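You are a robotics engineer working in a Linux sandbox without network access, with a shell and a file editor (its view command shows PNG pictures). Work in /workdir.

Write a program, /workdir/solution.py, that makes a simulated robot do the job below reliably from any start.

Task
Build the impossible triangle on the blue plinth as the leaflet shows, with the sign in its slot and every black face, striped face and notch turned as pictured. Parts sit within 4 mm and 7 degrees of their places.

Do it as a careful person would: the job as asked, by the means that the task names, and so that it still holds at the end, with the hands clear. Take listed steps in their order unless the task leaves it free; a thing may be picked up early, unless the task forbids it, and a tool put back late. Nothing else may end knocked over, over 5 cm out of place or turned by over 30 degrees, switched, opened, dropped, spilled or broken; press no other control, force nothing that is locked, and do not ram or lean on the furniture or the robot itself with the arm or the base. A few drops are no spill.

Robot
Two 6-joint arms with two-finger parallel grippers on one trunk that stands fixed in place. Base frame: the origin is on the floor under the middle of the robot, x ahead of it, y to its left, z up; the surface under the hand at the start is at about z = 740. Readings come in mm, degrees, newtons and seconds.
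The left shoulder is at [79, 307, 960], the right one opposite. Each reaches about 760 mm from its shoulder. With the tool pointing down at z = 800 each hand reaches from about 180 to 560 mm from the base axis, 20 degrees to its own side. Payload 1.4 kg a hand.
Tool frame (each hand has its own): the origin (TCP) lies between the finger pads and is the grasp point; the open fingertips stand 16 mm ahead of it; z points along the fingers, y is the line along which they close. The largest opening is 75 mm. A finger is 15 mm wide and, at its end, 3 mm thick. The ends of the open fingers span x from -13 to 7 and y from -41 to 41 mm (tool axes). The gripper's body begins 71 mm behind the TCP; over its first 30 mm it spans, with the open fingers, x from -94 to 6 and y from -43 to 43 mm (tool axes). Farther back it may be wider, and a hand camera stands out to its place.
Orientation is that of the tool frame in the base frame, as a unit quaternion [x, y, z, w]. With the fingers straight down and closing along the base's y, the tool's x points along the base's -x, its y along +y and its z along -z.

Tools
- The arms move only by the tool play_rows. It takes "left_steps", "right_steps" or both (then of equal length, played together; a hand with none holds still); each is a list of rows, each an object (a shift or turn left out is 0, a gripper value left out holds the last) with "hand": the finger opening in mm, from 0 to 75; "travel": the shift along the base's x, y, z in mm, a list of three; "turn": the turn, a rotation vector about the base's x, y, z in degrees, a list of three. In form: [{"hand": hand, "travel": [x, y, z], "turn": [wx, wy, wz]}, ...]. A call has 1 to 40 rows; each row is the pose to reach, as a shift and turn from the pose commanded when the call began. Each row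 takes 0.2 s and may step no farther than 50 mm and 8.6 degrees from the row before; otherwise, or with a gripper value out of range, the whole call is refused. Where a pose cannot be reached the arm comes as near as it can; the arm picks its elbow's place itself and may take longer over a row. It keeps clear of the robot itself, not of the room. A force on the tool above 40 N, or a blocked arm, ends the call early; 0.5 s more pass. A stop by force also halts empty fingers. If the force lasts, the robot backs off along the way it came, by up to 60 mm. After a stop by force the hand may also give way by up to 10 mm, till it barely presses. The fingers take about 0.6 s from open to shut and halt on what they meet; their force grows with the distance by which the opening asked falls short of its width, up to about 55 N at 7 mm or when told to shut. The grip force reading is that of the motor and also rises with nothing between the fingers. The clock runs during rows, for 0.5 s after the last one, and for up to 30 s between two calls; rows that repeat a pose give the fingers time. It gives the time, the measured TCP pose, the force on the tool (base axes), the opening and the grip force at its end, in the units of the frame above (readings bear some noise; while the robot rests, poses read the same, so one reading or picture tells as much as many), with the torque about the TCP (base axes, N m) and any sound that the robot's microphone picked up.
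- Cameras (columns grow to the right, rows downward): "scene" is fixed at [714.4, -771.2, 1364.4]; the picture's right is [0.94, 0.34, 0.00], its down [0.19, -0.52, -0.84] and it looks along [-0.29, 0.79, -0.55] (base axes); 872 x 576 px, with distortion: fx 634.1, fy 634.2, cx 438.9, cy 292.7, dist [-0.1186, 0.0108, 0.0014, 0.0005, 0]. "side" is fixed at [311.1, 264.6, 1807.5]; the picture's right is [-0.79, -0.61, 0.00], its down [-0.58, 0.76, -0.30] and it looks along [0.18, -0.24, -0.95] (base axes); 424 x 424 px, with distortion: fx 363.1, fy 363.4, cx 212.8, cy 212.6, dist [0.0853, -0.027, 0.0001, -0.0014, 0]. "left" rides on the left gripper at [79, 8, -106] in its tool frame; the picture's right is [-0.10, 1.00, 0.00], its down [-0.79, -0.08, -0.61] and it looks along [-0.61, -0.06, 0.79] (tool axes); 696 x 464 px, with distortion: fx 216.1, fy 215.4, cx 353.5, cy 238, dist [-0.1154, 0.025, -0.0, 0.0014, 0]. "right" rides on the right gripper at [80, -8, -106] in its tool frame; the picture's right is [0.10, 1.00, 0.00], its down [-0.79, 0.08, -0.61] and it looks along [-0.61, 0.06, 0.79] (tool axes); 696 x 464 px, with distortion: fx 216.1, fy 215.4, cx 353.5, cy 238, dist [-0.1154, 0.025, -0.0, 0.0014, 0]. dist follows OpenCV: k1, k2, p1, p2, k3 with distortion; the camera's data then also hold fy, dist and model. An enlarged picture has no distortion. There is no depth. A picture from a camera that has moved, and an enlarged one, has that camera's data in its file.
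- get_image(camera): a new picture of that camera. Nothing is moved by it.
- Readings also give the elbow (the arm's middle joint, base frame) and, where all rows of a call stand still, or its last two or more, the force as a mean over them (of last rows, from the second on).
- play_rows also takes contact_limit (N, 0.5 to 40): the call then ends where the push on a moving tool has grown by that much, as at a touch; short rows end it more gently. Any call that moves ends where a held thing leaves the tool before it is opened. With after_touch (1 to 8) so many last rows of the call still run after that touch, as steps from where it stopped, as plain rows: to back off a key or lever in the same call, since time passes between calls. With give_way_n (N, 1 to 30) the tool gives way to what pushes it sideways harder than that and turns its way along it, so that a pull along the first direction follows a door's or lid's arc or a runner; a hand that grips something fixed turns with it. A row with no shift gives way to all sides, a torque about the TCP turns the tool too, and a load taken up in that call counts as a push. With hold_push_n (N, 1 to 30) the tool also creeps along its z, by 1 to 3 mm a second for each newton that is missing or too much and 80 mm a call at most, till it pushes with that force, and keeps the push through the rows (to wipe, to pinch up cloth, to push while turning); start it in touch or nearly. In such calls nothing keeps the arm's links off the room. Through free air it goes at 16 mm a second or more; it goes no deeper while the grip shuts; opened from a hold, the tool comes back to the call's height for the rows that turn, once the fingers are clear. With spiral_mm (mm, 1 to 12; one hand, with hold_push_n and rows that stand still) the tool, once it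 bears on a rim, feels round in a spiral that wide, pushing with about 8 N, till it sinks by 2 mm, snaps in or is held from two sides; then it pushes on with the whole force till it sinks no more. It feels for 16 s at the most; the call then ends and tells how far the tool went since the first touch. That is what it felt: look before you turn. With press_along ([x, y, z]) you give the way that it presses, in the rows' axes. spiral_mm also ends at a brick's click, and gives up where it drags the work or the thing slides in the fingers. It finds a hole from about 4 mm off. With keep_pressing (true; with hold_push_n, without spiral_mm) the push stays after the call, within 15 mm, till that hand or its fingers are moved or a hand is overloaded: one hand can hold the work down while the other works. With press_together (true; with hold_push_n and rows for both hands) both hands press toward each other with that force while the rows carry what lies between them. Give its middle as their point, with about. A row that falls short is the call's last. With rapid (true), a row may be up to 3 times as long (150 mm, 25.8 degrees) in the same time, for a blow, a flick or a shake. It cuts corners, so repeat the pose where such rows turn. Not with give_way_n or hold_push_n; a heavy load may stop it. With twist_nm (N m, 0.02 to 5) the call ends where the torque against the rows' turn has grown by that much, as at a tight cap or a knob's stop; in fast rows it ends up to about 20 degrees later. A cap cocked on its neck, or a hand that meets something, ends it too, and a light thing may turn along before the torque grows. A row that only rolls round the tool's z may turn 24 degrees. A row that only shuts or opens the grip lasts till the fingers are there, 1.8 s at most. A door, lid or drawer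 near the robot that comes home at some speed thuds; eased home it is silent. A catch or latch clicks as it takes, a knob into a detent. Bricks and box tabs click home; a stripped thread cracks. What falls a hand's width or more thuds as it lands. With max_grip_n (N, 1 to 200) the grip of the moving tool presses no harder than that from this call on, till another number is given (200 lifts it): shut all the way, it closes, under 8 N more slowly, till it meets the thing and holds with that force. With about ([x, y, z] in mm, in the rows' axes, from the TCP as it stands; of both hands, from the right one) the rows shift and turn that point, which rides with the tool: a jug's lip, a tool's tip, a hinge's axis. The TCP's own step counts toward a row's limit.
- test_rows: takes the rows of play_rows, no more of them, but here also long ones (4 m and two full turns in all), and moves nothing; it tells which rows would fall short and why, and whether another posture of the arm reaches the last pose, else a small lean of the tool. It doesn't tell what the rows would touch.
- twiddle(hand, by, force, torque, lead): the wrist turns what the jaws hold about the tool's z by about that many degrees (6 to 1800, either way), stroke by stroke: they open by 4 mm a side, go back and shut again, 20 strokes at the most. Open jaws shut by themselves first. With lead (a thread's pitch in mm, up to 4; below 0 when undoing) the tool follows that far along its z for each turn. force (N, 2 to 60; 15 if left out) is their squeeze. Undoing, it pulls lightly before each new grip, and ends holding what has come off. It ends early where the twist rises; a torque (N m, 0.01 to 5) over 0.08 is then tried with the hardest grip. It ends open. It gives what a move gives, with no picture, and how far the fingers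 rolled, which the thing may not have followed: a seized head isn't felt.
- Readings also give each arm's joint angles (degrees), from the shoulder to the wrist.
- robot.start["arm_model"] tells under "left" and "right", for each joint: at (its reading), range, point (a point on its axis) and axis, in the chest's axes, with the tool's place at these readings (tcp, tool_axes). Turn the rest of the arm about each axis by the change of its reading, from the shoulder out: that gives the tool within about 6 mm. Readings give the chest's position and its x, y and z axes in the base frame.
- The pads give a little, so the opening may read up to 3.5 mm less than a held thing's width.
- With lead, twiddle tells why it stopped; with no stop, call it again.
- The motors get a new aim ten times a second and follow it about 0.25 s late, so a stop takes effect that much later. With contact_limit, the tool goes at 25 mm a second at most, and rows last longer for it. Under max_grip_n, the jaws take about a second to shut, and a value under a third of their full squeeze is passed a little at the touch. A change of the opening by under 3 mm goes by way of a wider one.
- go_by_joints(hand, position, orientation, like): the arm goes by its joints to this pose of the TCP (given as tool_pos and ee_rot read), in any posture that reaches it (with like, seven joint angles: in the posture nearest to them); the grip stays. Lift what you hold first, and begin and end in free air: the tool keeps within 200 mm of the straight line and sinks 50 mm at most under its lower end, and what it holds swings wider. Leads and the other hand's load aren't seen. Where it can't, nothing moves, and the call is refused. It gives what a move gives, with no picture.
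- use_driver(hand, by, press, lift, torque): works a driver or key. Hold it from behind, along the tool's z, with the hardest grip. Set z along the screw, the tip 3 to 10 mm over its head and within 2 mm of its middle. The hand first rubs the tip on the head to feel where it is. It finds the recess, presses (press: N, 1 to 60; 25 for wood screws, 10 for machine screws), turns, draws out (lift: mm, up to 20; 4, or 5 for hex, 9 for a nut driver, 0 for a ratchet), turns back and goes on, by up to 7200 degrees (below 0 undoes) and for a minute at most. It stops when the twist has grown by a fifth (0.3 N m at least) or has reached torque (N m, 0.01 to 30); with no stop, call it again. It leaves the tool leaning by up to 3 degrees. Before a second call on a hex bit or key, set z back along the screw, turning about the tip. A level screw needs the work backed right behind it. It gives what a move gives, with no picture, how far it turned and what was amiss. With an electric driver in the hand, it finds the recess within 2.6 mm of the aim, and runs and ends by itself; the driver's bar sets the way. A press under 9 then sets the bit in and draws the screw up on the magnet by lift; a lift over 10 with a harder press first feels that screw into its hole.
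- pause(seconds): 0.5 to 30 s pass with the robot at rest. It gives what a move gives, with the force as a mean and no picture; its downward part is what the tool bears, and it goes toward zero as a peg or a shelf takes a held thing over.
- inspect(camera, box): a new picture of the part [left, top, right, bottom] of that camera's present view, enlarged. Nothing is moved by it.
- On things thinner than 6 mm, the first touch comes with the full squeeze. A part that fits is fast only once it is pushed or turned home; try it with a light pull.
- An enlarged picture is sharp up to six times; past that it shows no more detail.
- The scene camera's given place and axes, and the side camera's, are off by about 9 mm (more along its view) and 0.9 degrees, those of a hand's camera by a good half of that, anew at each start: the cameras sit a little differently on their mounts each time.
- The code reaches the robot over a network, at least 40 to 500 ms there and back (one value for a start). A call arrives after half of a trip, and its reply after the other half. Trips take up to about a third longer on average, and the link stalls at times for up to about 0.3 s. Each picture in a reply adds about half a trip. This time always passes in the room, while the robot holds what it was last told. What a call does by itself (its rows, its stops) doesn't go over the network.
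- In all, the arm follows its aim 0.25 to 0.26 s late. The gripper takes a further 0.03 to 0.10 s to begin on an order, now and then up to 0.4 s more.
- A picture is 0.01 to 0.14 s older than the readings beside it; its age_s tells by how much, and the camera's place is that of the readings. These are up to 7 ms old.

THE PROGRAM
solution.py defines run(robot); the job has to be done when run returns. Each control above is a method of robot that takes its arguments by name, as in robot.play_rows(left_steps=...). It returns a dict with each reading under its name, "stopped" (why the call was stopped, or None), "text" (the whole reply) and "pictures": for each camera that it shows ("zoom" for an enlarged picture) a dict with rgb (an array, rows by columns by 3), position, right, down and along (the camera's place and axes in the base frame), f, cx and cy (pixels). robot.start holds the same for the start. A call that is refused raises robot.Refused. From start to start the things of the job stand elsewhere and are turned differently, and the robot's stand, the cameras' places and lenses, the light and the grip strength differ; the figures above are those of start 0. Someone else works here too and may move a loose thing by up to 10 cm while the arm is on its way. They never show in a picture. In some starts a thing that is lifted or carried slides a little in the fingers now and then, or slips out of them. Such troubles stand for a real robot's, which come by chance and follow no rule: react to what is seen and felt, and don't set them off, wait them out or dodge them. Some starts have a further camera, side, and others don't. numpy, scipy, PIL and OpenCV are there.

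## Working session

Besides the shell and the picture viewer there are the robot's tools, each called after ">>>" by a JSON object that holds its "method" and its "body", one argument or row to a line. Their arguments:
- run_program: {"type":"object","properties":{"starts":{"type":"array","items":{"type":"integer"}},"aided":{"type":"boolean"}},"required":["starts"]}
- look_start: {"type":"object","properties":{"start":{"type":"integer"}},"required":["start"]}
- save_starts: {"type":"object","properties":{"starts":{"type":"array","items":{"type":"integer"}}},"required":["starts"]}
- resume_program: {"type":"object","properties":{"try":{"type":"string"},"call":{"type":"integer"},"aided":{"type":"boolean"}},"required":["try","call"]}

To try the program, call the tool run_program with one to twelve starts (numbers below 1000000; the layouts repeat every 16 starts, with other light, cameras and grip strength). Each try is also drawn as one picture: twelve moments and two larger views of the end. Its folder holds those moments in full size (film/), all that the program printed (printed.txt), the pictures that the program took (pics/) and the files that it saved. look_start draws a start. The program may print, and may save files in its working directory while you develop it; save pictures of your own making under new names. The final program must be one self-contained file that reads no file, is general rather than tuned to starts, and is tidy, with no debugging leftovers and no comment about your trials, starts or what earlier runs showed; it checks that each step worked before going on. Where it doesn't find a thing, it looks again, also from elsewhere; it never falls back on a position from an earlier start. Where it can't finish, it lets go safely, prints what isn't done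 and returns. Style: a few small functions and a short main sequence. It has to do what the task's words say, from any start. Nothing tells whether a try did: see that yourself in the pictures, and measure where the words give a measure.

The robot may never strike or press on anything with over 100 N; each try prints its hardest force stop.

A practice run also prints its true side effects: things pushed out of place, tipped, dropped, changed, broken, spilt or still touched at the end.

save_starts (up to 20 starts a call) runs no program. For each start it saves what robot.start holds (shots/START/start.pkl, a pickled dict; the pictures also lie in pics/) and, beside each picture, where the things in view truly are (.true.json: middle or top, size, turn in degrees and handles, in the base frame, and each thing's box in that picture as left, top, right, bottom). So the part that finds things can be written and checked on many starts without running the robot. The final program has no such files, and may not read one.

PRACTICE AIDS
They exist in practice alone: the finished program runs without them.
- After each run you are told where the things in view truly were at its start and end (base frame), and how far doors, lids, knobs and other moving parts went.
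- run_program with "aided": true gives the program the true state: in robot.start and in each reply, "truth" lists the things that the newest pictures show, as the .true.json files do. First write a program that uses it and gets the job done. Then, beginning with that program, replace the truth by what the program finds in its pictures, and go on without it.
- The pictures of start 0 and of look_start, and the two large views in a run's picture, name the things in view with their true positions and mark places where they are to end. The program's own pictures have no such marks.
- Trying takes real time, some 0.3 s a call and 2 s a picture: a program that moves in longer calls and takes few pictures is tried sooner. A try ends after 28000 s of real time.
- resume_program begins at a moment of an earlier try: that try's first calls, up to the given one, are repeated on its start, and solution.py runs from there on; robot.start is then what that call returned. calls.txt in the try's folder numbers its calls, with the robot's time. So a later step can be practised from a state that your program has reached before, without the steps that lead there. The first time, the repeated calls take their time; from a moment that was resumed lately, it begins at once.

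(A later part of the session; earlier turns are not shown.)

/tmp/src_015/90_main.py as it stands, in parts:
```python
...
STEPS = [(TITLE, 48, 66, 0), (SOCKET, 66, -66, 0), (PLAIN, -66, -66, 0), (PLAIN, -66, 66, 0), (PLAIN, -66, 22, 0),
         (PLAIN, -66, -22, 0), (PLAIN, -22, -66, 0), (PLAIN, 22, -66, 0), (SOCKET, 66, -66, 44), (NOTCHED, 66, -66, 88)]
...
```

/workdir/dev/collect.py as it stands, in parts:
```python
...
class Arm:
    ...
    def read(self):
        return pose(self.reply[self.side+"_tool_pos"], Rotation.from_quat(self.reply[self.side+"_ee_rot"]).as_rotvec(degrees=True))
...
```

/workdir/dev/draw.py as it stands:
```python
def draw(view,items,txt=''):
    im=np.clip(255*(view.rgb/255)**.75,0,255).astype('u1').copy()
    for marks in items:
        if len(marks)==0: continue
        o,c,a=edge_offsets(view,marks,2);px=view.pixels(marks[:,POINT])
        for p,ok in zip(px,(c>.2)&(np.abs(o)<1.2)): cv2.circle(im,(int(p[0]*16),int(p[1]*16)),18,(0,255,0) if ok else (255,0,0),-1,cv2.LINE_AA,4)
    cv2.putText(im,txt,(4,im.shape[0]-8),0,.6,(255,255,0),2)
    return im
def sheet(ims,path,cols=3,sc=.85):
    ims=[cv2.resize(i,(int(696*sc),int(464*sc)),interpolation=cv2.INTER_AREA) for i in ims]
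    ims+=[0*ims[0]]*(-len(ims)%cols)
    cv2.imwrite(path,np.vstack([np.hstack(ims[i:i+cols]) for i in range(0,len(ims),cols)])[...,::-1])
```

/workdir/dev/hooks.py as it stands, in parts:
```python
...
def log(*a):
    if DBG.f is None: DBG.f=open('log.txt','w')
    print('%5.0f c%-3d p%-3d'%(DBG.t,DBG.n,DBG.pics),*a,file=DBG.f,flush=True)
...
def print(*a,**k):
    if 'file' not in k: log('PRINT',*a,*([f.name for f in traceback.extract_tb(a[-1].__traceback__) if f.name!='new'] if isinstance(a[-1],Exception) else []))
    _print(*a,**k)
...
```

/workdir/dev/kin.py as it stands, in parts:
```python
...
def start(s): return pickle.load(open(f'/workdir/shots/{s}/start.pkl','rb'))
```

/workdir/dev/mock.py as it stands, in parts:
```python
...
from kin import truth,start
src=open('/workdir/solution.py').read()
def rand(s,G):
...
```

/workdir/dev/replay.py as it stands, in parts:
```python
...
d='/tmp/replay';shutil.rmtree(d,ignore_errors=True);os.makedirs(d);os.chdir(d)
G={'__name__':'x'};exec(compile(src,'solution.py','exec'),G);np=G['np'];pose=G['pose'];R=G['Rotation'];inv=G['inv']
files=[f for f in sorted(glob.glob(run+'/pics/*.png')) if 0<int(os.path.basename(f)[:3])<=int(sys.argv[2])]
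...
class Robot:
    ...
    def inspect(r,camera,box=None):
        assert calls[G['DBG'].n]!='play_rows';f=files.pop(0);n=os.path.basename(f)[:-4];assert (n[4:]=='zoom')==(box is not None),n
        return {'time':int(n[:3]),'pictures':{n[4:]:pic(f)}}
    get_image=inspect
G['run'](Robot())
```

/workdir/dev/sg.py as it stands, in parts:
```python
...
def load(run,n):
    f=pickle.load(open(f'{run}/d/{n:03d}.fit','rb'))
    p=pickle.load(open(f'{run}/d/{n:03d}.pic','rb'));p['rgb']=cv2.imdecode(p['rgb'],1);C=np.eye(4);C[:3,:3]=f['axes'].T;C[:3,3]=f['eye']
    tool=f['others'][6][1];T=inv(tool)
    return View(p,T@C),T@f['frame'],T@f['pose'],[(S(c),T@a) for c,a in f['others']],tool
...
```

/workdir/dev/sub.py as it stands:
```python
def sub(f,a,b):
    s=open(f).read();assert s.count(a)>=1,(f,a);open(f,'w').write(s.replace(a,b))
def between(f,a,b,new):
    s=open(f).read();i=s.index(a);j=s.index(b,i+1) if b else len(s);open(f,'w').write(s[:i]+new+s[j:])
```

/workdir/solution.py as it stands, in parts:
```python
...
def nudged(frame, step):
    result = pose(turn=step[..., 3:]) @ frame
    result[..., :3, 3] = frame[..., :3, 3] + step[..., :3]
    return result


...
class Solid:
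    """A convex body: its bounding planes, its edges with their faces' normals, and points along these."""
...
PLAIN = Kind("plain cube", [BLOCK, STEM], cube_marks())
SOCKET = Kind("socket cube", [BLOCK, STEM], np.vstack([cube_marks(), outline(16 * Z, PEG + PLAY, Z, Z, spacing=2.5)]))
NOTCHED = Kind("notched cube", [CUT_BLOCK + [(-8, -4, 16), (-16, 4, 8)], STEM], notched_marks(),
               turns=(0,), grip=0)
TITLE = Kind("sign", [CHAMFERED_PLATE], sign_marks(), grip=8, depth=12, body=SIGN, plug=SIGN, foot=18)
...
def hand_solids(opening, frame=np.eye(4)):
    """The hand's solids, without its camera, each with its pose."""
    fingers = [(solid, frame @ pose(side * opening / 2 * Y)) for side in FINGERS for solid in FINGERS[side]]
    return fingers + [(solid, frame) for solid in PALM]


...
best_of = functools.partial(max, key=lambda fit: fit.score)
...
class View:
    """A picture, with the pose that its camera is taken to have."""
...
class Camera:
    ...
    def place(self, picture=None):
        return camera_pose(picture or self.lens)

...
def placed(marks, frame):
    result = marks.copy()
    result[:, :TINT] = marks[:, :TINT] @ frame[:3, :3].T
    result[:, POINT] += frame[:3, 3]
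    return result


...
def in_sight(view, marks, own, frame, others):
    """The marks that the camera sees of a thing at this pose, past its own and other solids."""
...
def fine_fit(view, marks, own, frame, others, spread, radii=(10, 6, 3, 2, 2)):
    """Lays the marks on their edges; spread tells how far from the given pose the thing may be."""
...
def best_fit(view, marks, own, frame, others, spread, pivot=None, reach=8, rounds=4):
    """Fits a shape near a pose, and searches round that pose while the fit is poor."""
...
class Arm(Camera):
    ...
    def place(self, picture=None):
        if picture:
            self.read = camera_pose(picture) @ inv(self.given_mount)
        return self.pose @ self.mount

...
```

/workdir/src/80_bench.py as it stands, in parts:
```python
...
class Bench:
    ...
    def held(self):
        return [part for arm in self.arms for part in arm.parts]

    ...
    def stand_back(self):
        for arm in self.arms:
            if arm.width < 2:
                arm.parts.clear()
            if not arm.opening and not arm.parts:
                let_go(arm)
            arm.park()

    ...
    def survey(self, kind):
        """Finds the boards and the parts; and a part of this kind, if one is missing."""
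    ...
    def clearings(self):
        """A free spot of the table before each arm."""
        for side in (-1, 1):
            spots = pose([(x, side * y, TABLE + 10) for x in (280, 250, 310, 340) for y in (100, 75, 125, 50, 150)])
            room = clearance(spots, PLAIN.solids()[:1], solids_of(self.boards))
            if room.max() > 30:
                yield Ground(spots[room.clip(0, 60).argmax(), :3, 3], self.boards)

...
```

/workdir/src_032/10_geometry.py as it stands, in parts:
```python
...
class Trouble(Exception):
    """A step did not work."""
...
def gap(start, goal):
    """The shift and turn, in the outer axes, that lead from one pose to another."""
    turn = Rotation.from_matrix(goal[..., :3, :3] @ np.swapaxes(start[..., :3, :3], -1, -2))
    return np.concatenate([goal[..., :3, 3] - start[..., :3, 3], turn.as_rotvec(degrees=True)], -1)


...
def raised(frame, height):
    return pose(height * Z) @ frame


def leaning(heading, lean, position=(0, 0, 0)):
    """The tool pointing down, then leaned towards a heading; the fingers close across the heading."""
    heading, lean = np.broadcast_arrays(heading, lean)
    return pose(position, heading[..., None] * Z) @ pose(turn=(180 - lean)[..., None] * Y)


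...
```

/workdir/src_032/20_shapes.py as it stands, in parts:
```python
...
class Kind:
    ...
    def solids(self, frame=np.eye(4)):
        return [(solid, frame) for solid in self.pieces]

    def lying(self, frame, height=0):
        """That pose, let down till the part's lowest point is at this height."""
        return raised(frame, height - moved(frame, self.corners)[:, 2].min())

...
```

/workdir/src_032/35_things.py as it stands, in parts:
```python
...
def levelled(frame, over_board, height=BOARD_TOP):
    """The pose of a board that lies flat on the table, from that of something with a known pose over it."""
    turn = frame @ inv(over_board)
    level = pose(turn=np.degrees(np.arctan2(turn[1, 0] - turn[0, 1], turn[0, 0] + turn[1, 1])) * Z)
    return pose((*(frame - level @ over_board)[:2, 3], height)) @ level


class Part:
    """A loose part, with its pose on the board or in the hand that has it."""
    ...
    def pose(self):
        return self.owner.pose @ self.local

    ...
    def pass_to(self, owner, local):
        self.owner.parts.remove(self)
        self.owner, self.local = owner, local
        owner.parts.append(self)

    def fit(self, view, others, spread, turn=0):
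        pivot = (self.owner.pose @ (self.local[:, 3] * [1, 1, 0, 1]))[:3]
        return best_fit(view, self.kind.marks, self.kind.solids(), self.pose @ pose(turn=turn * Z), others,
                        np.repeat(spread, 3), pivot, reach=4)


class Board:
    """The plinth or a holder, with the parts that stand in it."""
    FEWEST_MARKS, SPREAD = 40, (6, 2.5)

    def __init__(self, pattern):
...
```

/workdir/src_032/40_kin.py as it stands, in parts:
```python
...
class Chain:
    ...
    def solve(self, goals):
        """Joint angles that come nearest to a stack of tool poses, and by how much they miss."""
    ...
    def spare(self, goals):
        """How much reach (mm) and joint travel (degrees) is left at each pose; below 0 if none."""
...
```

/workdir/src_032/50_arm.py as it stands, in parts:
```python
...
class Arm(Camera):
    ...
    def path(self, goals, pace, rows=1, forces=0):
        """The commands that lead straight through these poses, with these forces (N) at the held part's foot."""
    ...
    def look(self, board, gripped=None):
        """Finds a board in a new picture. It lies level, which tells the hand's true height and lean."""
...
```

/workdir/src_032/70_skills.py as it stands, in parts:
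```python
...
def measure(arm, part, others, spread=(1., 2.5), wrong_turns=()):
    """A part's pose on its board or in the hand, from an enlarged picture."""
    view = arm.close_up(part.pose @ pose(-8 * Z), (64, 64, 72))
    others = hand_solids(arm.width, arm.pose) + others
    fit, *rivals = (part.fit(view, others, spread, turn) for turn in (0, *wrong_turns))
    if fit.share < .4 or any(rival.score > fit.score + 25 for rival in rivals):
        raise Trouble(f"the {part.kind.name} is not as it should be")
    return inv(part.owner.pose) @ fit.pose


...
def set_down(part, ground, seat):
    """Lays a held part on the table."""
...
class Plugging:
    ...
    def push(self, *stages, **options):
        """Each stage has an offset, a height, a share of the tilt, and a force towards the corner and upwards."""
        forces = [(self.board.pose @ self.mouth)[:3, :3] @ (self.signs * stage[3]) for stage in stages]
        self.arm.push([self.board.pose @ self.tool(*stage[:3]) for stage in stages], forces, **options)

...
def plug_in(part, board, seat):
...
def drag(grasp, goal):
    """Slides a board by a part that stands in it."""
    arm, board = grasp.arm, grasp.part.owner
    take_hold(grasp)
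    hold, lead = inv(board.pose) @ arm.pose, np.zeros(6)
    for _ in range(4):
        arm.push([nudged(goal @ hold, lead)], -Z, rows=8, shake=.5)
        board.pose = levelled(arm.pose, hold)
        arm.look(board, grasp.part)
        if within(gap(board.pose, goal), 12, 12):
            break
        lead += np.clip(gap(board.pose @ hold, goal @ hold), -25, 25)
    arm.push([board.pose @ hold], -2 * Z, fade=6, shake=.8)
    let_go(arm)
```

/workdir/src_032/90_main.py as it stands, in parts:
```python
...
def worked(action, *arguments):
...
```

```bash
cd /workdir; python3 - <<'EOF'
exec(open('dev/sub.py').read())
sub('dev/replay.py',"        return {'time'","        if n[:3] in sys.argv[3:]: G['DBG'].n+=1;raise G['Trouble']('forced')\n        return {'time'")
EOF
OMP_NUM_THREADS=1 python3 dev/replay.py 032_start8004 211 039| tail -5; grep -v ident /tmp/replay/log.txt | grep -E '^ *[0-9]+ c' | awk '($1>=34&&$1<=44)||$1>=125' | sed -E 's/ +/ /g; s/ lag.*//' | cut -c1-150 | head -90
```

```text
Trouble: forced
EXC AssertionError() 147
 34 c27 p17 fit 1438 166 183 0.91 [-0.0 -0.2 -0.1 -0.1 0.0 -0.0]
 34 c27 p17 held 31.4 [-0.6 0.7 0.4 0.0 -0.1 0.0]
 36 c29 p18 fit 1438 159 188 0.85 [ 5.2 -0.9 -0.7 0.0 0.1 5.7]
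 127 c103 p57 fit 1740 307 350 0.88 [-0.8 0.6 -0.4 -0.0 0.1 0.1]
 129 c105 p58 fit 1740 316 348 0.91 [-0.4 -1.1 0.2 -0.1 -0.0 -0.1]
 129 c105 p58 steer 5 [ 0.5 -0.2 0.8 -0.3 -0.2 -0.1]
 130 c106 p59 fit 476 144 148 0.97 [ 0.1 0.1 0.1 0.1 -0.5 0.0]
 130 c106 p59 fit 476 96 100 0.96 [ 0.1 0.1 0.1 0.1 -0.5 -0.0]
 130 c106 p59 meas [-0.1 0.1 0.1 0.5 -0.0 0.0]
 133 c108 p60 fit 1740 242 276 0.88 [-0.3 0.9 -0.2 -0.0 0.1 0.1]
 133 c108 p60 steer 2.5 [-0.2 1.1 0.8 0.2 -0.2 0.1]
 135 c110 p61 fit 1502 195 221 0.88 [ 0.1 0.1 -0.1 -0.1 0.0 0.0]
 135 c110 p61 held 31.4 [-0.3 1.0 0.7 0.1 -0.2 0.1]
 138 c113 p62 fit 476 116 143 0.81 [-0.2 -1.1 0.3 0.9 -0.6 0.3]
 138 c113 p62 meas [-0.5 -1.1 -0.1 -1.1 -0.1 0.2]
 139 c114 p63 fit 952 258 258 1.00 [ 6.1 4.3 3.1 -0.1 -1.0 -0.1]
 142 c116 p64 fit 952 249 249 1.00 [ 0.7 -0.0 -0.2 -0.2 0.0 0.2]
 142 c116 p64 steer 6 [ 1.8 1.4 5.4 -0.6 -0.5 0.0]
 143 c117 p65 fit 476 121 142 0.85 [-0.0 0.0 0.0 -0.1 -0.1 0.1]
 143 c117 p65 meas [-0.0 0.0 -0.1 0.0 -0.1 -0.1]
 145 c119 p66 fit 952 230 230 1.00 [-0.7 -1.6 -0.5 0.1 0.0 -0.1]
 145 c119 p66 steer 2.5 [ 0.1 -1.5 -2.8 -0.2 0.3 -0.3]
 147 c121 p67 fit 952 226 226 1.00 [ 0.1 -0.2 0.2 -0.0 -0.0 0.0]
 147 c121 p67 Traceback (most recent call last):
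 147 c121 p67 PRINT EXC AssertionError() 147
```

```bash
cd /workdir; cat > /tmp/r.py <<'EOF'
import sys;sys.argv=['x','032_start8004','211','039']
t=open('/workdir/dev/replay.py').read().replace("G['run'](Robot())","G['after'](G['Bench'],'__init__',lambda r,s,robot:G.update(B=s));G['run'](Robot())")
exec(t);calls=['inspect']*999
globals().update({k:v for k,v in G.items() if k not in('run','__builtins__','print','__name__')})
B=G['B'];arm=B.arms[0];arm.parts.clear();h=[h for h in B.holders if h.pose[1,3]>0][0]
while int(os.path.basename(files[0])[:3])<185: files.pop(0)
log('======');arm.width=50;arm.travelled=True
part=min(h.parts,key=lambda p:norm(p.pose[:2,3]-[377,264]))
def rel(): log('   hand in part',gap(np.eye(4),inv(part.pose)@arm.pose)[:3],'lean',np.degrees(np.arccos(-arm.pose[2,2])).round(),'read',arm.read[:3,3],'bias',arm.bias,'q',arm.chain.solve(arm.read[None])[0][0],'spare',arm.spare([arm.pose]))
for i in range(2): arm.look(h);rel()
G['measure'](arm,part,h.solids(without=part),wrong_turns=[90])
for i in range(3): arm.look(h);rel()
arm.width=31.5;arm.look(h,part);rel()
part.pass_to(arm,inv(arm.pose)@part.pose)
G['measure'](arm,part,[],[2.,4.])
EOF
OMP_NUM_THREADS=1 python3 /tmp/r.py 2>&1| tail -5; sed -n '/======/,$p' /tmp/replay/log.txt | sed -E 's/ +/ /g' | cut -c1-220
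```

```text
    ~~~~~~~~~~~~^^^^^^^^^^^^^^^^^^^^^
  File "solution.py", line 1346, in new
  File "solution.py", line 905, in measure
    raise Trouble(f"the {part.kind.name} is not as it should be")
x.Trouble: the plain cube is not as it should be
 147 c121 p67 ======
 185 c122 p68 fit 1502 280 331 0.85 [-6.1 -6.7 -1.0 -0.3 0.6 -0.0]
 185 c122 p68 hand in part [ 4.9 3.3 92.4] lean 20.0 read [ 380.2 267.8 883.3] bias [ 3.5 3.3 1.1 -0.3 -1.0 -0.4] q [ 3.5 11.4 113.3 48.5 71.8 -70.2] spare [ 36.5]
 188 c123 p69 fit 1502 246 315 0.78 [-0.4 -0.6 0.3 -0.1 -0.0 -0.0]
 188 c123 p69 hand in part [-0.1 -1.1 51.0] lean 20.0 read [ 376.0 261.9 842.0] bias [ 3.5 3.3 1.0 -0.2 -1.0 -0.4] q [ 4.3 15.4 118.8 39.8 71.3 -69.5] spare [ 45.2]
 189 c124 p70 fit 456 118 128 0.92 [ 0.1 -0.1 0.3 -0.3 -0.1 0.1]
 189 c124 p70 fit 456 70 80 0.88 [ 0.1 -0.2 0.2 -0.4 -0.2 0.1]
 189 c124 p70 meas [ 0.1 0.0 0.3 0.1 -0.4 0.1]
 191 c125 p71 fit 1502 206 272 0.76 [-0.0 -0.6 0.0 0.0 0.0 -0.1]
 191 c125 p71 hand in part [-3.0 0.1 2.8] lean 20.0 read [ 372.9 261.9 793.9] bias [ 3.5 3.3 0.9 -0.2 -1.0 -0.4] q [ 4.4 21.6 123.5 29.3 71.5 -69.2] spare [ 45.8]
 193 c126 p72 fit 1502 207 274 0.76 [-0.2 0.1 -0.0 0.0 -0.0 -0.0]
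 193 c126 p72 hand in part [-2.5 -1.4 3.3] lean 20.0 read [ 373.7 260.7 794.4] bias [ 3.5 3.3 0.9 -0.2 -1.0 -0.4] q [ 4.5 21.6 123.3 29.3 71.3 -69.0] spare [ 46.0]
 195 c127 p73 fit 1502 205 273 0.75 [ 0.1 0.1 0.1 -0.0 0.0 -0.0]
 195 c127 p73 hand in part [-1.6 -0.1 3.8] lean 20.0 read [ 374.3 262.3 795.0] bias [ 3.5 3.3 0.8 -0.2 -1.0 -0.4] q [ 4.3 21.7 123.0 29.8 71.4 -69.7] spare [ 45.3]
 197 c128 p74 fit 1274 177 235 0.75 [ 0.0 -0.9 -0.2 -0.1 -0.1 -0.0]
 197 c128 p74 hand in part [-0.5 -0.8 4.1] lean 20.0 read [ 375.5 261.1 795.0] bias [ 3.5 3.3 1.1 -0.1 -1.0 -0.4] q [ 4.5 21.7 123.0 29.4 71.5 -69.4] spare [ 45.6]
 201 c129 p75 fit 456 28 110 0.25 [ 2.1 -1.3 4.8 -16.1 -8.4 -10.1]
```

```bash
cd /workdir; sed -i '$d' /tmp/r.py; cat >> /tmp/r.py <<'EOF'
views=[]
for n in ['201','211','221','230','239','248','258','268']:
    p=pic(run+f'/pics/{n}_zoom.png');c=arm.place(p);views.append((p,c,arm.pose))
pickle.dump((views,part.local,arm.width),open('/tmp/slid.pkl','wb'))
EOF
OMP_NUM_THREADS=1 python3 /tmp/r.py >/dev/null 2>&1; cat > /tmp/s.py <<'EOF'
import pickle,time
exec(open('/workdir/solution.py').read());exec(open('/workdir/dev/draw.py').read());np.set_printoptions(precision=1,suppress=True)
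views,local,w=pickle.load(open('/tmp/slid.pkl','rb'));ims=[]
for p,c,T in views[:4]:
    v=View(p,c);o=hand_solids(w,T);fits=[]
    for i in range(12):
        f=best_fit(v,PLAIN.marks,PLAIN.solids(),T@local,o,np.repeat([5.,8],3),T[:3,3],reach=8,rounds=2);fits.append(f)
    f=best_of(fits);print([x.score for x in fits],f.found,f.shown,gap(local,inv(T)@f.pose))
    ims.append(draw(v,[placed(in_sight(v,PLAIN.marks,PLAIN.solids(),F,o),F) for F in(f.pose,T@local)],''))
sheet(ims,'/workdir/view/a.png',2,1)
EOF
python3 /tmp/s.py
```

```text
[-53, -65, -71, -71, -54, -60, -52, -49, -64, -49, -49, -55] 28 105 [ -7.3  -0.6   1.9  10.5 -13.8   6.3]
[-63, -53, -54, -59, -69, -7, -59, -62, -60, -62, -71, -62] 57 121 [  8.4   6.7  17.8   0.7 -12.3  -0. ]
[-56, 112, -30, -65, -56, -53, 112, 106, 112, -40, 112, -51] 118 124 [ 7.7 -0.6 18.3  0.2 -6.5 -0.5]
[-48, -61, -56, -54, -52, -48, -52, -49, -54, -54, -52, -50] 27 102 [ -7.2  -0.7   1.8  10.6 -13.8   6.4]
```

View /workdir/view/a.png

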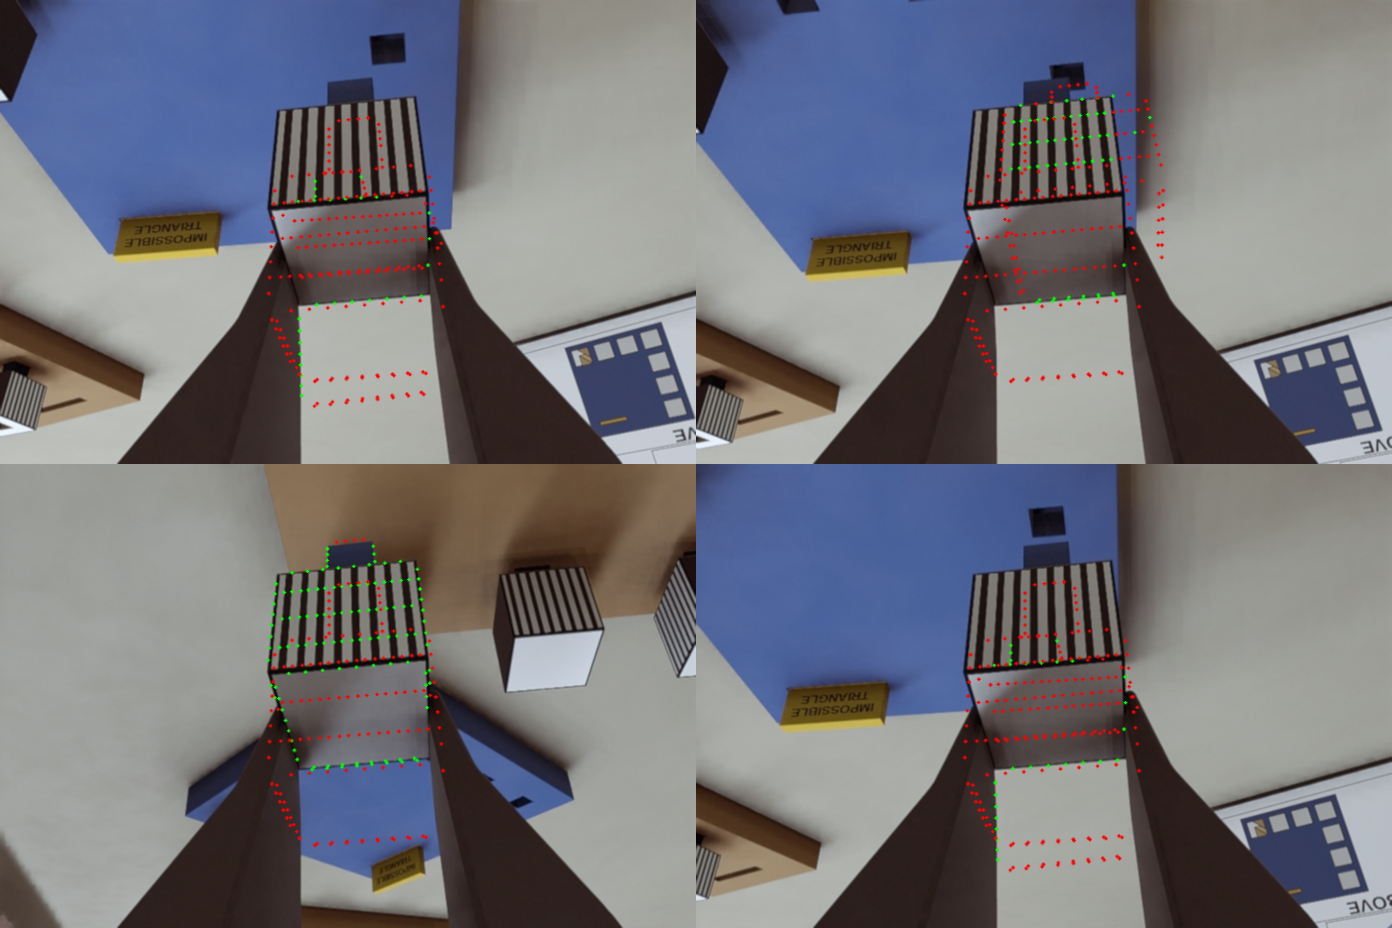

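```bash
cd /workdir; python3 - <<'EOF'
import glob,re,collections,numpy as np
S=collections.defaultdict(list);big=[]
for f in sorted(glob.glob('runs/02[1-9]*/log.txt')+glob.glob('runs/03[01]*/log.txt')):
    L=open(f).read().split('\n')
    for i,l in enumerate(L):
        if ' meas ' in l:
            p=l.split()[2];fits=[x for x in L[max(0,i-3):i] if ' fit ' in x and x.split()[2]==p]
            if len(fits)!=1: continue
            w=fits[0].split();n,fo,sh=map(int,w[4:7]);S[n].append((fo/max(sh,1),fo))
            g=np.array(re.findall(r'-?\d+\.\d',l.split('meas')[1]),float)
            if np.linalg.norm(g[:3])>6 or fo/max(sh,1)<.6: big.append((f[5:-8],p,n,fo,sh,g.tolist()))
for n,v in S.items():
    v=np.array(v);print(n,len(v),np.percentile(v[:,0],[0,1,5,50]).round(2),np.percentile(v[:,1],[0,1,5,50]))
print(len(big))
for b in big[-22:]: print(*b)
EOF
```

```text
288 194 [0.65 0.72 0.8  0.92] [11. 12. 14. 16.]
444 260 [0.51 0.65 0.71 0.88] [13.   14.59 42.95 88.  ]
424 585 [0.61 0.69 0.75 0.88] [16.   27.84 33.   91.  ]
356 169 [0.51 0.55 0.65 0.8 ] [23.   28.36 37.4  56.  ]
396 171 [0.76 0.83 0.89 0.98] [13.  16.7 19.  44. ]
476 248 [0.45 0.5  0.66 0.85] [16.   20.   26.35 80.  ]
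456 562 [0.47 0.67 0.72 0.87] [19. 27. 33. 69.]
388 136 [0.61 0.62 0.67 0.8 ] [38.   42.   46.75 59.  ]
22
021_start4014 p245 356 39 76 [0.4, -0.1, -0.7, 0.2, -0.7, 0.4]
021_start5010 p55 288 18 25 [-4.7, -1.3, -4.1, 1.6, -1.0, 1.6]
022_start5010 p264 356 38 70 [-0.3, -0.0, 1.5, 0.2, 2.7, 0.3]
022_start6004 p246 444 88 96 [2.0, -0.8, 6.8, -0.4, -2.6, 0.6]
022_start6004 p293 356 43 78 [-0.1, -0.0, 0.1, 0.1, -0.0, 0.1]
028_start7 p58 444 24 41 [-0.1, -0.1, 0.0, 0.1, -0.3, 0.2]
028_start7 p61 444 19 37 [0.1, -0.0, -0.1, -0.1, 0.1, 0.0]
029_start1 p64 476 25 49 [-0.1, 0.0, -0.1, -0.1, -0.4, -0.1]
029_start1 p67 476 18 35 [-0.2, 0.0, -0.3, 1.1, -2.3, -0.5]
029_start13 p49 476 25 43 [-0.4, 0.1, -0.1, -0.4, -1.5, -0.1]
030_start100 p118 476 28 50 [1.7, -0.1, 0.4, -0.2, -3.4, 0.2]
030_start100 p122 476 20 44 [0.2, -0.3, -0.4, 0.6, 0.5, 0.8]
030_start100 p124 476 23 44 [0.2, 0.4, -0.2, -1.4, -0.2, -1.5]
030_start100 p126 476 20 34 [-0.0, -0.0, 0.0, 0.1, -0.0, 0.1]
030_start103 p65 476 22 46 [0.0, 0.0, -0.1, -0.2, -0.2, -0.1]
030_start103 p68 476 26 44 [0.2, 0.0, -1.3, -0.3, -2.8, -0.1]
030_start103 p70 476 16 32 [-0.1, 0.0, 0.0, -0.1, -0.0, -0.0]
030_start103 p146 456 58 124 [2.0, -0.3, 8.9, -1.6, -17.9, -3.7]
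030_start103 p166 456 63 76 [3.7, 0.4, 6.1, 0.5, -9.1, -0.1]
030_start109 p260 388 62 80 [3.9, -0.8, 5.1, -0.5, -7.4, -0.1]
030_start111 p195 456 65 70 [2.1, 0.1, 8.3, -0.5, -3.4, -0.4]
031_start112 p157 456 64 75 [3.7, 1.3, 9.0, 0.1, -10.6, -0.0]
```

```bash
cd /workdir; cat > /tmp/e.py <<'EOF'
exec(open('dev/sub.py').read())
f='src/35_things.py'
sub(f,'''                        np.repeat(spread, 3), pivot, reach=4)
''','''                        np.repeat(spread, 3), pivot, reach=4)

    def fit_slipped(self, view, others):
        """Its best fit out of all the poses that it can slide and turn to between the fingers."""
        return best_of(fine_fit(view, self.kind.marks, self.kind.solids(), frame, others, np.repeat([3., 6], 3))
                       for frame in self.owner.pose @ nudged(self.local, SLIPS))
''')
sub(f,'''TRUNK = ''','''SLIPS = np.mgrid[-12:17:4, :1, -8:29:4, :1, -24:25:12, :1].reshape(6, -1).T
TRUNK = ''')
f='src/70_skills.py'
sub(f,'''    if fit.share < .4 or any''','''    if fit.share < .6 and part.owner is arm:
        slipped = part.fit_slipped(view, others)
        if slipped.share > .7 and slipped.score > max(fit.score, 0) + 20:
            fit = slipped
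    if fit.share < .4 or any''')
sub(f,'''        arm.push([nudged(goal @ hold, lead)], -Z, rows=8, shake=.5)
        board.pose = levelled(arm.pose, hold)
''','''        last_seen = inv(board.pose) @ arm.pose
        arm.push([nudged(goal @ hold, lead)], -Z, rows=8, shake=.5)
        board.pose = levelled(arm.pose, last_seen)
''')
EOF
python3 /tmp/e.py; dev/build.sh; cat > /tmp/s.py <<'EOF'
import pickle,time
exec(open('/workdir/solution.py').read());exec(open('/workdir/dev/draw.py').read());np.set_printoptions(precision=1,suppress=True)
views,local,w=pickle.load(open('/tmp/slid.pkl','rb'));ims=[]
class O: pass
for p,c,T in views:
    v=View(p,c);o=O();o.parts=[];o.pose=T;t=time.time();f=Part(PLAIN,o,local).fit_slipped(v,hand_solids(w,T));print(f.found,f.shown,gap(local,inv(T)@f.pose),round(time.time()-t,1))
K={len(k.marks):k for k in(PLAIN,SOCKET,NOTCHED,TITLE)};K.update({356:NOTCHED,444:SOCKET,424:PLAIN,288:TITLE})
for r,ns in(('021_start4014',[245]),('021_start5010',[55]),('022_start5010',[264]),('028_start7',[58,61]),('029_start1',[64,67]),('030_start100',[118,122,124]),('030_start103',[65,68,70,146])):
  for n in ns:
    p=pickle.load(open(f'runs/{r}/d/{n:03d}.pic','rb'));p['rgb']=cv2.imdecode(p['rgb'],1);d=pickle.load(open(f'runs/{r}/d/{n:03d}.fit','rb'))
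    C=np.eye(4);C[:3,:3]=d['axes'].T;C[:3,3]=d['eye'];v=View(p,C);others=[(Solid(c),a) for c,a in d['others']];o=O();o.parts=[];o.pose=T=others[8][1]
    L=inv(T)@d['frame'];f=Part(K[d['n']],o,L).fit_slipped(v,others);print(r,n,d['found'],d['shown'],'->',f.found,f.shown,gap(L,inv(T)@f.pose),'TAKEN'*(f.share>.7 and f.score>max(0,2*d['found']-d['shown'])+20))
EOF
OMP_NUM_THREADS=1 python3 /tmp/s.py
```

```text
1320 lines
112 126 [ 7.7 -0.6 18.4  0.1 -6.3 -0.4] 3.1
113 125 [ 7.6 -0.6 18.5  0.1 -6.3 -0.4] 3.0
120 126 [ 7.8 -0.6 18.1  0.2 -6.5 -0.5] 3.1
112 126 [ 7.7 -0.6 18.4  0.1 -6.3 -0.4] 3.0
121 126 [ 7.6 -0.6 18.3  0.2 -6.6 -0.5] 3.2
115 128 [ 7.7 -0.6 18.3  0.1 -6.3 -0.4] 3.1
120 126 [ 7.7 -0.6 18.3  0.1 -6.6 -0.5] 3.3
114 127 [ 7.7 -0.6 18.5  0.  -6.3 -0.4] 3.2
021_start4014 245 39 76 -> 9 19 [-12.2  -0.1  23.9   0.1  24.2  -0.1] 
021_start5010 55 18 25 -> 57 63 [ 2.7  0.2 -5.  -1.  16.2 -2.8] TAKEN
022_start5010 264 38 70 -> 39 64 [-0.1  0.1  0.4  0.1  0.7 -0.1] 
028_start7 58 24 41 -> 21 39 [ 1.   0.2  1.9 -1.   7.6 -0.4] 
028_start7 61 19 37 -> 21 45 [ 0.1  0.2 -0.7 -0.8 -1.4 -0.5] 
029_start1 64 25 49 -> 27 48 [-0.1  0.  -0.3 -0.1 -1.  -0.1] 
029_start1 67 18 35 -> 25 45 [ 3.2 -0.2  1.1  0.4 13.4  0.2] 
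030_start100 118 28 50 -> 26 46 [-0.1  0.  -0.9 -0.4 -2.9 -0. ] 
030_start100 122 20 44 -> 19 31 [-11.6   0.   12.1  -0.6   4.5  -0.3] 
030_start100 124 23 44 -> 30 43 [-2.6  0.7  1.8 -0.2  3.2 -0.8] 
030_start103 65 22 46 -> 24 46 [ 1.2  0.2  1.6 -0.7  7.9 -0.4] 
030_start103 68 26 44 -> 22 46 [-0.   0.1 -0.4 -0.4 -1.1 -0.2] 
030_start103 70 16 32 -> 21 36 [ 4.5 -0.1 -4.1 -1.3 -0.1 -1.2] 
030_start103 146 58 124 -> 108 124 [ 4.9 -1.7 12.   1.  -6.4 -0.2] TAKEN
```

```bash
cd /workdir; cat > /tmp/e.py <<'EOF'
exec(open('dev/sub.py').read())
f='src/90_main.py'
between(f,'def build(','    while todo:','''def lay_aside(bench, part):
    """Lays a held part on the nearest free spot of the table."""
    for ground in sorted(bench.clearings(), key=lambda ground: norm(gap(ground.pose, part.pose)[:3]))[:1]:
        set_down(part, ground, part.kind.lying(leaning(0, 0) @ part.local))


def build(bench, todo):
    """Does the steps that are left. A part that keeps giving trouble in the hand is put down and taken anew."""
    bench.stand_back()
    for part in bench.held() if bench.troubles == 5 else []:
        lay_aside(bench, part)
    bench.survey(STEPS[todo[0]].kind)
    for part in bench.held():
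        if bench.troubles % 2 == 0 and part is not bench.stray:
            plug_in(part, *part.origin)
''')
between(f,'            for ground in sorted(bench.clearings(), key=lambda ground: norm(gap(ground.pose, part.pose)[:3]))[:1]:\n                worked','    for board in bench.boards:\n        worked(bench.stand','''            worked(lay_aside, bench, part)
''')
EOF
python3 /tmp/e.py; cat > dev/slip.py <<'EOF'
# ======== shallow grips that the program isn't told of; and once a held part that can't be measured
class SL: rng=None;blind=None;todo=None;step=None
_pick=pick
def pick(g):
    if isinstance(g.part.owner,Ground) or SL.rng.uniform()<.35: return _pick(g)
    up=SL.rng.uniform(3,7) if g.part.kind is TITLE else SL.rng.uniform(9,17) if g.part.kind is NOTCHED else SL.rng.uniform(11,21)
    _pick(g._replace(hold=raised(g.hold,up)));g.part.grasp=g;g.part.local=g.part.local@pose(up*Z);log('SLIPPED %.0f'%up)
    if SL.todo[0]>=SL.step: SL.step=99;SL.blind=g.part;log('BLIND')
_measure=measure
def measure(arm,part,*a,**k):
    if part is SL.blind: raise Trouble('blind')
    return _measure(arm,part,*a,**k)
_build=build
def build(bench,todo):
    if SL.todo is None:
        SL.rng=np.random.default_rng(int(bench.arms[0].lens['f']*100+abs(bench.arms[0].robot.start['right_tool_pos'][1])*10));SL.todo=todo;SL.step=SL.rng.choice([0,1,4,7,9,99])
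    _build(bench,todo)
EOF
sed -n '/^def lay_aside/,$p' src/90_main.py; dev/build.sh dev/hooks.py dev/slip.py
```

```text
def lay_aside(bench, part):
    """Lays a held part on the nearest free spot of the table."""
    for ground in sorted(bench.clearings(), key=lambda ground: norm(gap(ground.pose, part.pose)[:3]))[:1]:
        set_down(part, ground, part.kind.lying(leaning(0, 0) @ part.local))


def build(bench, todo):
    """Does the steps that are left. A part that keeps giving trouble in the hand is put down and taken anew."""
    bench.stand_back()
    for part in bench.held() if bench.troubles == 5 else []:
        lay_aside(bench, part)
    bench.survey(STEPS[todo[0]].kind)
    for part in bench.held():
        if bench.troubles % 2 == 0 and part is not bench.stray:
            plug_in(part, *part.origin)
    while todo:
        if not bench.loose():
            arrange(bench, todo[0])
        add_part(bench, todo)
        todo.pop(0)
        bench.troubles = 0


def worked(action, *arguments):
    try:
        action(*arguments)
        return True
    except Trouble as trouble:
        print("Trouble:", trouble)
        return False


def tidy_up(bench):
    """Leaves the hands empty and clear, and the boards where they were."""
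    for part in bench.held():
        if part is bench.stray or not worked(plug_in, part, *part.origin):
            worked(lay_aside, bench, part)
    for board in bench.boards:
        worked(bench.stand_back)
        worked(put_back, bench, board)
    worked(bench.stand_back)


def run(robot):
    bench, todo = Bench(robot), list(range(len(STEPS)))
    while not worked(build, bench, todo) and bench.troubles < TRIES_A_STEP:
        bench.troubles += 1
    tidy_up(bench)
    print("Not done: " + ", ".join(STEPS[step].kind.name for step in todo) if todo else "The triangle is built.")
1439 lines
```

>>> {"method": "run_program", "body": {
  "starts": [8004,117,118,124,125,127]
}}

```text
start 8004: the program ran to its end; ended at 875 s after 329 calls; force stops 0; side effects: none; picture: runs/034_start8004/film.png
truly, at the start (base frame, mm): plinth middle [535.0, 12.0, 752.0], turned -119.0 degrees; plain cube middle [395.0, 196.0, 779.0], turned -75.0 degrees; socket cube middle [509.0, -286.0, 779.0], turned -11.0 degrees; plain cube middle [377.0, 264.0, 779.0], turned 15.0 degrees; plain cube middle [440.0, -273.0, 779.0], turned -101.0 degrees; plain cube middle [462.0, 215.0, 779.0], turned 15.0 degrees; plain cube middle [427.0, -342.0, 779.0], turned -101.0 degrees; plain cube middle [527.0, 232.0, 779.0], turned -75.0 degrees; socket cube middle [444.0, 282.0, 779.0], turned -75.0 degrees; notched cube middle [496.0, -355.0, 779.0], turned -101.0 degrees; title sign middle [569.0, -333.0, 768.0], turned -101.0 degrees; cube holder middle [451.0, 248.0, 752.0], turned -75.0 degrees; sign holder middle [501.0, -320.0, 752.0], turned -101.0 degrees
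truly, at the end (base frame, mm): plinth middle [535.0, 12.0, 752.0], turned -119.0 degrees; plain cube middle [395.0, 196.0, 779.0], turned -75.0 degrees; socket cube middle [503.0, -284.0, 779.0], turned -12.0 degrees; plain cube middle [377.0, 264.0, 779.0], turned 15.0 degrees; plain cube middle [434.0, -270.0, 779.0], turned -102.0 degrees; plain cube middle [462.0, 215.0, 779.0], turned 15.0 degrees; plain cube middle [420.0, -339.0, 779.0], turned -102.0 degrees; plain cube middle [527.0, 232.0, 779.0], turned -75.0 degrees; socket cube middle [444.0, 282.0, 779.0], turned -75.0 degrees; notched cube middle [488.0, -353.0, 779.0], turned -106.0 degrees; title sign middle [509.0, -410.0, 756.0], turned -127.0 degrees; sign holder middle [493.0, -318.0, 752.0], turned -102.0 degrees; cube holder middle [451.0, 248.0, 752.0], turned -75.0 degrees
Trouble: the right arm was stopped: stopped in row 9 (right hand): the held thing left the tool; the commanded pose is now the measured one
Trouble: no hand can bring the sign to its place
Trouble: no hand can bring the sign to its place
Trouble: no hand can bring the sign to its place
Trouble: no hand can bring the sign to its place
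Trouble: no hand can bring the sign to its place
Trouble: no hand can bring the sign to its place
Trouble: no hand can bring the sign to its place
Trouble: no hand can bring the sign to its place
Not done: sign, socket cube, plain cube, plain cube, plain cube, plain cube, plain cube, plain cube, socket cube, notched cube
ran to end, robot time 874.7 real 1163 cpu 286

start 117: the program ran to its end; ended at 1097 s after 602 calls; force stops 0; side effects: none; picture: runs/034_start117/film.png
truly, at the start (base frame, mm): plinth middle [542.0, 1.0, 752.0], turned -128.0 degrees; plain cube middle [479.0, 301.0, 779.0], turned -98.0 degrees; socket cube middle [387.0, -259.0, 779.0], turned 20.0 degrees; plain cube middle [489.0, 370.0, 779.0], turned -8.0 degrees; plain cube middle [321.0, -283.0, 779.0], turned -70.0 degrees; plain cube middle [548.0, 291.0, 779.0], turned -8.0 degrees; plain cube middle [344.0, -349.0, 779.0], turned -70.0 degrees; plain cube middle [614.0, 281.0, 779.0], turned -98.0 degrees; socket cube middle [558.0, 360.0, 779.0], turned -98.0 degrees; notched cube middle [410.0, -325.0, 779.0], turned -70.0 degrees; title sign middle [462.0, -270.0, 768.0], turned -70.0 degrees; cube holder middle [551.0, 326.0, 752.0], turned -98.0 degrees; sign holder middle [397.0, -293.0, 752.0], turned -70.0 degrees
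truly, at the end (base frame, mm): plinth middle [524.0, 24.0, 752.0], turned -128.0 degrees; plain cube middle [547.0, 89.0, 779.0], turned -128.0 degrees; socket cube middle [432.0, 12.0, 779.0], turned 52.0 degrees; plain cube middle [617.0, 35.0, 779.0], turned -128.0 degrees; plain cube middle [485.0, 81.0, 779.0], turned 53.0 degrees; plain cube middle [512.0, 116.0, 779.0], turned 52.0 degrees; plain cube middle [458.0, 46.0, 779.0], turned -127.0 degrees; plain cube middle [582.0, 62.0, 779.0], turned -128.0 degrees; socket cube middle [432.0, 12.0, 823.0], turned -127.0 degrees; notched cube middle [431.0, 11.0, 867.0], turned -127.0 degrees; title sign middle [547.0, -55.0, 768.0], turned 52.0 degrees; sign holder middle [390.0, -294.0, 752.0], turned -72.0 degrees; cube holder middle [549.0, 326.0, 752.0], turned -98.0 degrees
Trouble: blind
Trouble: blind
Trouble: blind
Trouble: blind
Trouble: blind
Trouble: the plain cube is not as it should be
The triangle is built.
ran to end, robot time 1096.7 real 1736 cpu 283

start 118: the program ran to its end; ended at 937 s after 538 calls; force stops 0; side effects: none; picture: runs/034_start118/film.png
truly, at the start (base frame, mm): plinth middle [522.0, -6.0, 752.0], turned -150.0 degrees; plain cube middle [402.0, 350.0, 779.0], turned -111.0 degrees; socket cube middle [503.0, -271.0, 779.0], turned 3.0 degrees; plain cube middle [427.0, 415.0, 779.0], turned -21.0 degrees; plain cube middle [434.0, -274.0, 779.0], turned -87.0 degrees; plain cube middle [467.0, 325.0, 779.0], turned -21.0 degrees; plain cube middle [437.0, -344.0, 779.0], turned -87.0 degrees; plain cube middle [530.0, 301.0, 779.0], turned -111.0 degrees; socket cube middle [492.0, 390.0, 779.0], turned -111.0 degrees; notched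 cube middle [507.0, -341.0, 779.0], turned -87.0 degrees; title sign middle [572.0, -303.0, 768.0], turned -87.0 degrees; cube holder middle [478.0, 358.0, 752.0], turned -111.0 degrees; sign holder middle [503.0, -306.0, 752.0], turned -87.0 degrees
truly, at the end (base frame, mm): plinth middle [503.0, -8.0, 752.0], turned -145.0 degrees; plain cube middle [519.0, 84.0, 779.0], turned -144.0 degrees; socket cube middle [411.0, 8.0, 779.0], turned 35.0 degrees; plain cube middle [545.0, 48.0, 779.0], turned -145.0 degrees; plain cube middle [447.0, 33.0, 779.0], turned -146.0 degrees; plain cube middle [483.0, 59.0, 779.0], turned 35.0 degrees; plain cube middle [595.0, -24.0, 779.0], turned 36.0 degrees; plain cube middle [570.0, 12.0, 779.0], turned -145.0 degrees; socket cube middle [411.0, 8.0, 823.0], turned -145.0 degrees; notched cube middle [411.0, 8.0, 867.0], turned -145.0 degrees; title sign middle [501.0, -90.0, 768.0], turned 35.0 degrees; cube holder middle [477.0, 358.0, 752.0], turned -111.0 degrees; sign holder middle [501.0, -305.0, 752.0], turned -90.0 degrees
Trouble: blind
Trouble: blind
Trouble: blind
Trouble: blind
Trouble: blind
The triangle is built.
ran to end, robot time 937.0 real 1562 cpu 195

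start 124: the program ran to its end; ended at 904 s after 508 calls; force stops 0; side effects: none; picture: runs/034_start124/film.png
truly, at the start (base frame, mm): plinth middle [520.0, 9.0, 752.0], turned -125.0 degrees; plain cube middle [528.0, 287.0, 779.0], turned -60.0 degrees; socket cube middle [431.0, -292.0, 779.0], turned 20.0 degrees; plain cube middle [493.0, 347.0, 779.0], turned 30.0 degrees; plain cube middle [365.0, -316.0, 779.0], turned -70.0 degrees; plain cube middle [589.0, 322.0, 779.0], turned 30.0 degrees; plain cube middle [388.0, -382.0, 779.0], turned -70.0 degrees; plain cube middle [647.0, 356.0, 779.0], turned -60.0 degrees; socket cube middle [554.0, 382.0, 779.0], turned -60.0 degrees; notched cube middle [454.0, -358.0, 779.0], turned -70.0 degrees; title sign middle [505.0, -303.0, 768.0], turned -70.0 degrees; cube holder middle [569.0, 351.0, 752.0], turned -60.0 degrees; sign holder middle [440.0, -326.0, 752.0], turned -70.0 degrees
truly, at the end (base frame, mm): plinth middle [476.0, 23.0, 752.0], turned -123.0 degrees; plain cube middle [493.0, 90.0, 779.0], turned -123.0 degrees; socket cube middle [385.0, 3.0, 779.0], turned 57.0 degrees; plain cube middle [456.0, 114.0, 779.0], turned 57.0 degrees; plain cube middle [409.0, 40.0, 779.0], turned 58.0 degrees; plain cube middle [567.0, 42.0, 779.0], turned 57.0 degrees; plain cube middle [432.0, 77.0, 779.0], turned 57.0 degrees; plain cube middle [530.0, 66.0, 779.0], turned -124.0 degrees; socket cube middle [386.0, 3.0, 823.0], turned -123.0 degrees; notched cube middle [385.0, 3.0, 867.0], turned -124.0 degrees; title sign middle [506.0, -54.0, 768.0], turned 57.0 degrees; sign holder middle [440.0, -326.0, 752.0], turned -70.0 degrees; cube holder middle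 [568.0, 351.0, 752.0], turned -60.0 degrees
Trouble: blind
Trouble: blind
Trouble: blind
Trouble: blind
Trouble: blind
Trouble: the right arm was stopped: stopped in row 10 (right hand): the held thing left the tool; the commanded pose is now the measured one
The triangle is built.
ran to end, robot time 903.5 real 1480 cpu 140

start 125: the program ran to its end; ended at 1155 s after 598 calls; force stops 0; side effects: none; picture: runs/034_start125/film.png
truly, at the start (base frame, mm): plinth middle [559.0, 19.0, 752.0], turned -139.0 degrees; plain cube middle [419.0, 246.0, 779.0], turned -60.0 degrees; socket cube middle [512.0, -197.0, 779.0], turned 26.0 degrees; plain cube middle [383.0, 306.0, 779.0], turned 30.0 degrees; plain cube middle [449.0, -229.0, 779.0], turned -64.0 degrees; plain cube middle [479.0, 281.0, 779.0], turned 30.0 degrees; plain cube middle [480.0, -291.0, 779.0], turned -64.0 degrees; plain cube middle [537.0, 315.0, 779.0], turned -60.0 degrees; socket cube middle [444.0, 341.0, 779.0], turned -60.0 degrees; notched cube middle [543.0, -260.0, 779.0], turned -64.0 degrees; title sign middle [587.0, -199.0, 768.0], turned -64.0 degrees; cube holder middle [460.0, 310.0, 752.0], turned -60.0 degrees
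truly, at the end (base frame, mm): plinth middle [538.0, 34.0, 752.0], turned -139.0 degrees; plain cube middle [573.0, 94.0, 779.0], turned -139.0 degrees; socket cube middle [445.0, 40.0, 823.0], turned 42.0 degrees; plain cube middle [544.0, 127.0, 779.0], turned 41.0 degrees; plain cube middle [478.0, 69.0, 779.0], turned 42.0 degrees; plain cube middle [602.0, 61.0, 779.0], turned 40.0 degrees; plain cube middle [511.0, 98.0, 779.0], turned 41.0 degrees; plain cube middle [631.0, 28.0, 779.0], turned -138.0 degrees; socket cube middle [445.0, 40.0, 779.0], turned -139.0 degrees; notched cube middle [445.0, 40.0, 867.0], turned -138.0 degrees; title sign middle [546.0, -48.0, 768.0], turned 41.0 degrees; cube holder middle [459.0, 310.0, 752.0], turned -60.0 degrees; sign holder middle [511.0, -222.0, 752.0], turned -68.0 degrees
Trouble: blind
Trouble: blind
Trouble: blind
Trouble: blind
Trouble: blind
Trouble: the plinth is not where it was
The triangle is built.
ran to end, robot time 1154.8 real 1887 cpu 256

start 127: the program ran to its end; ended at 791 s after 479 calls; force stops 0; side effects: none; picture: runs/034_start127/film.png
truly, at the start (base frame, mm): plinth middle [509.0, 21.0, 752.0], turned -135.0 degrees; plain cube middle [456.0, 351.0, 779.0], turned -121.0 degrees; socket cube middle [479.0, -201.0, 779.0], turned 21.0 degrees; plain cube middle [492.0, 411.0, 779.0], turned -31.0 degrees; plain cube middle [413.0, -226.0, 779.0], turned -69.0 degrees; plain cube middle [516.0, 315.0, 779.0], turned -31.0 degrees; plain cube middle [438.0, -291.0, 779.0], turned -69.0 degrees; plain cube middle [573.0, 280.0, 779.0], turned -121.0 degrees; socket cube middle [552.0, 375.0, 779.0], turned -121.0 degrees; notched cube middle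 [503.0, -267.0, 779.0], turned -69.0 degrees; title sign middle [554.0, -210.0, 768.0], turned -69.0 degrees; sign holder middle [489.0, -235.0, 752.0], turned -69.0 degrees; cube holder middle [532.0, 346.0, 752.0], turned -121.0 degrees
truly, at the end (base frame, mm): plinth middle [503.0, 22.0, 752.0], turned -134.0 degrees; plain cube middle [501.0, 115.0, 779.0], turned -134.0 degrees; socket cube middle [410.0, 20.0, 779.0], turned 46.0 degrees; plain cube middle [532.0, 85.0, 779.0], turned -134.0 degrees; plain cube middle [440.0, 52.0, 779.0], turned 47.0 degrees; plain cube middle [564.0, 54.0, 779.0], turned -135.0 degrees; plain cube middle [470.0, 83.0, 779.0], turned 46.0 degrees; plain cube middle [596.0, 24.0, 779.0], turned -135.0 degrees; socket cube middle [410.0, 20.0, 823.0], turned -133.0 degrees; notched cube middle [409.0, 20.0, 867.0], turned -133.0 degrees; title sign middle [517.0, -59.0, 768.0], turned 46.0 degrees; sign holder middle [479.0, -241.0, 752.0], turned -72.0 degrees; cube holder middle [531.0, 346.0, 752.0], turned -121.0 degrees
The triangle is built.
ran to end, robot time 791.4 real 1261 cpu 61
```

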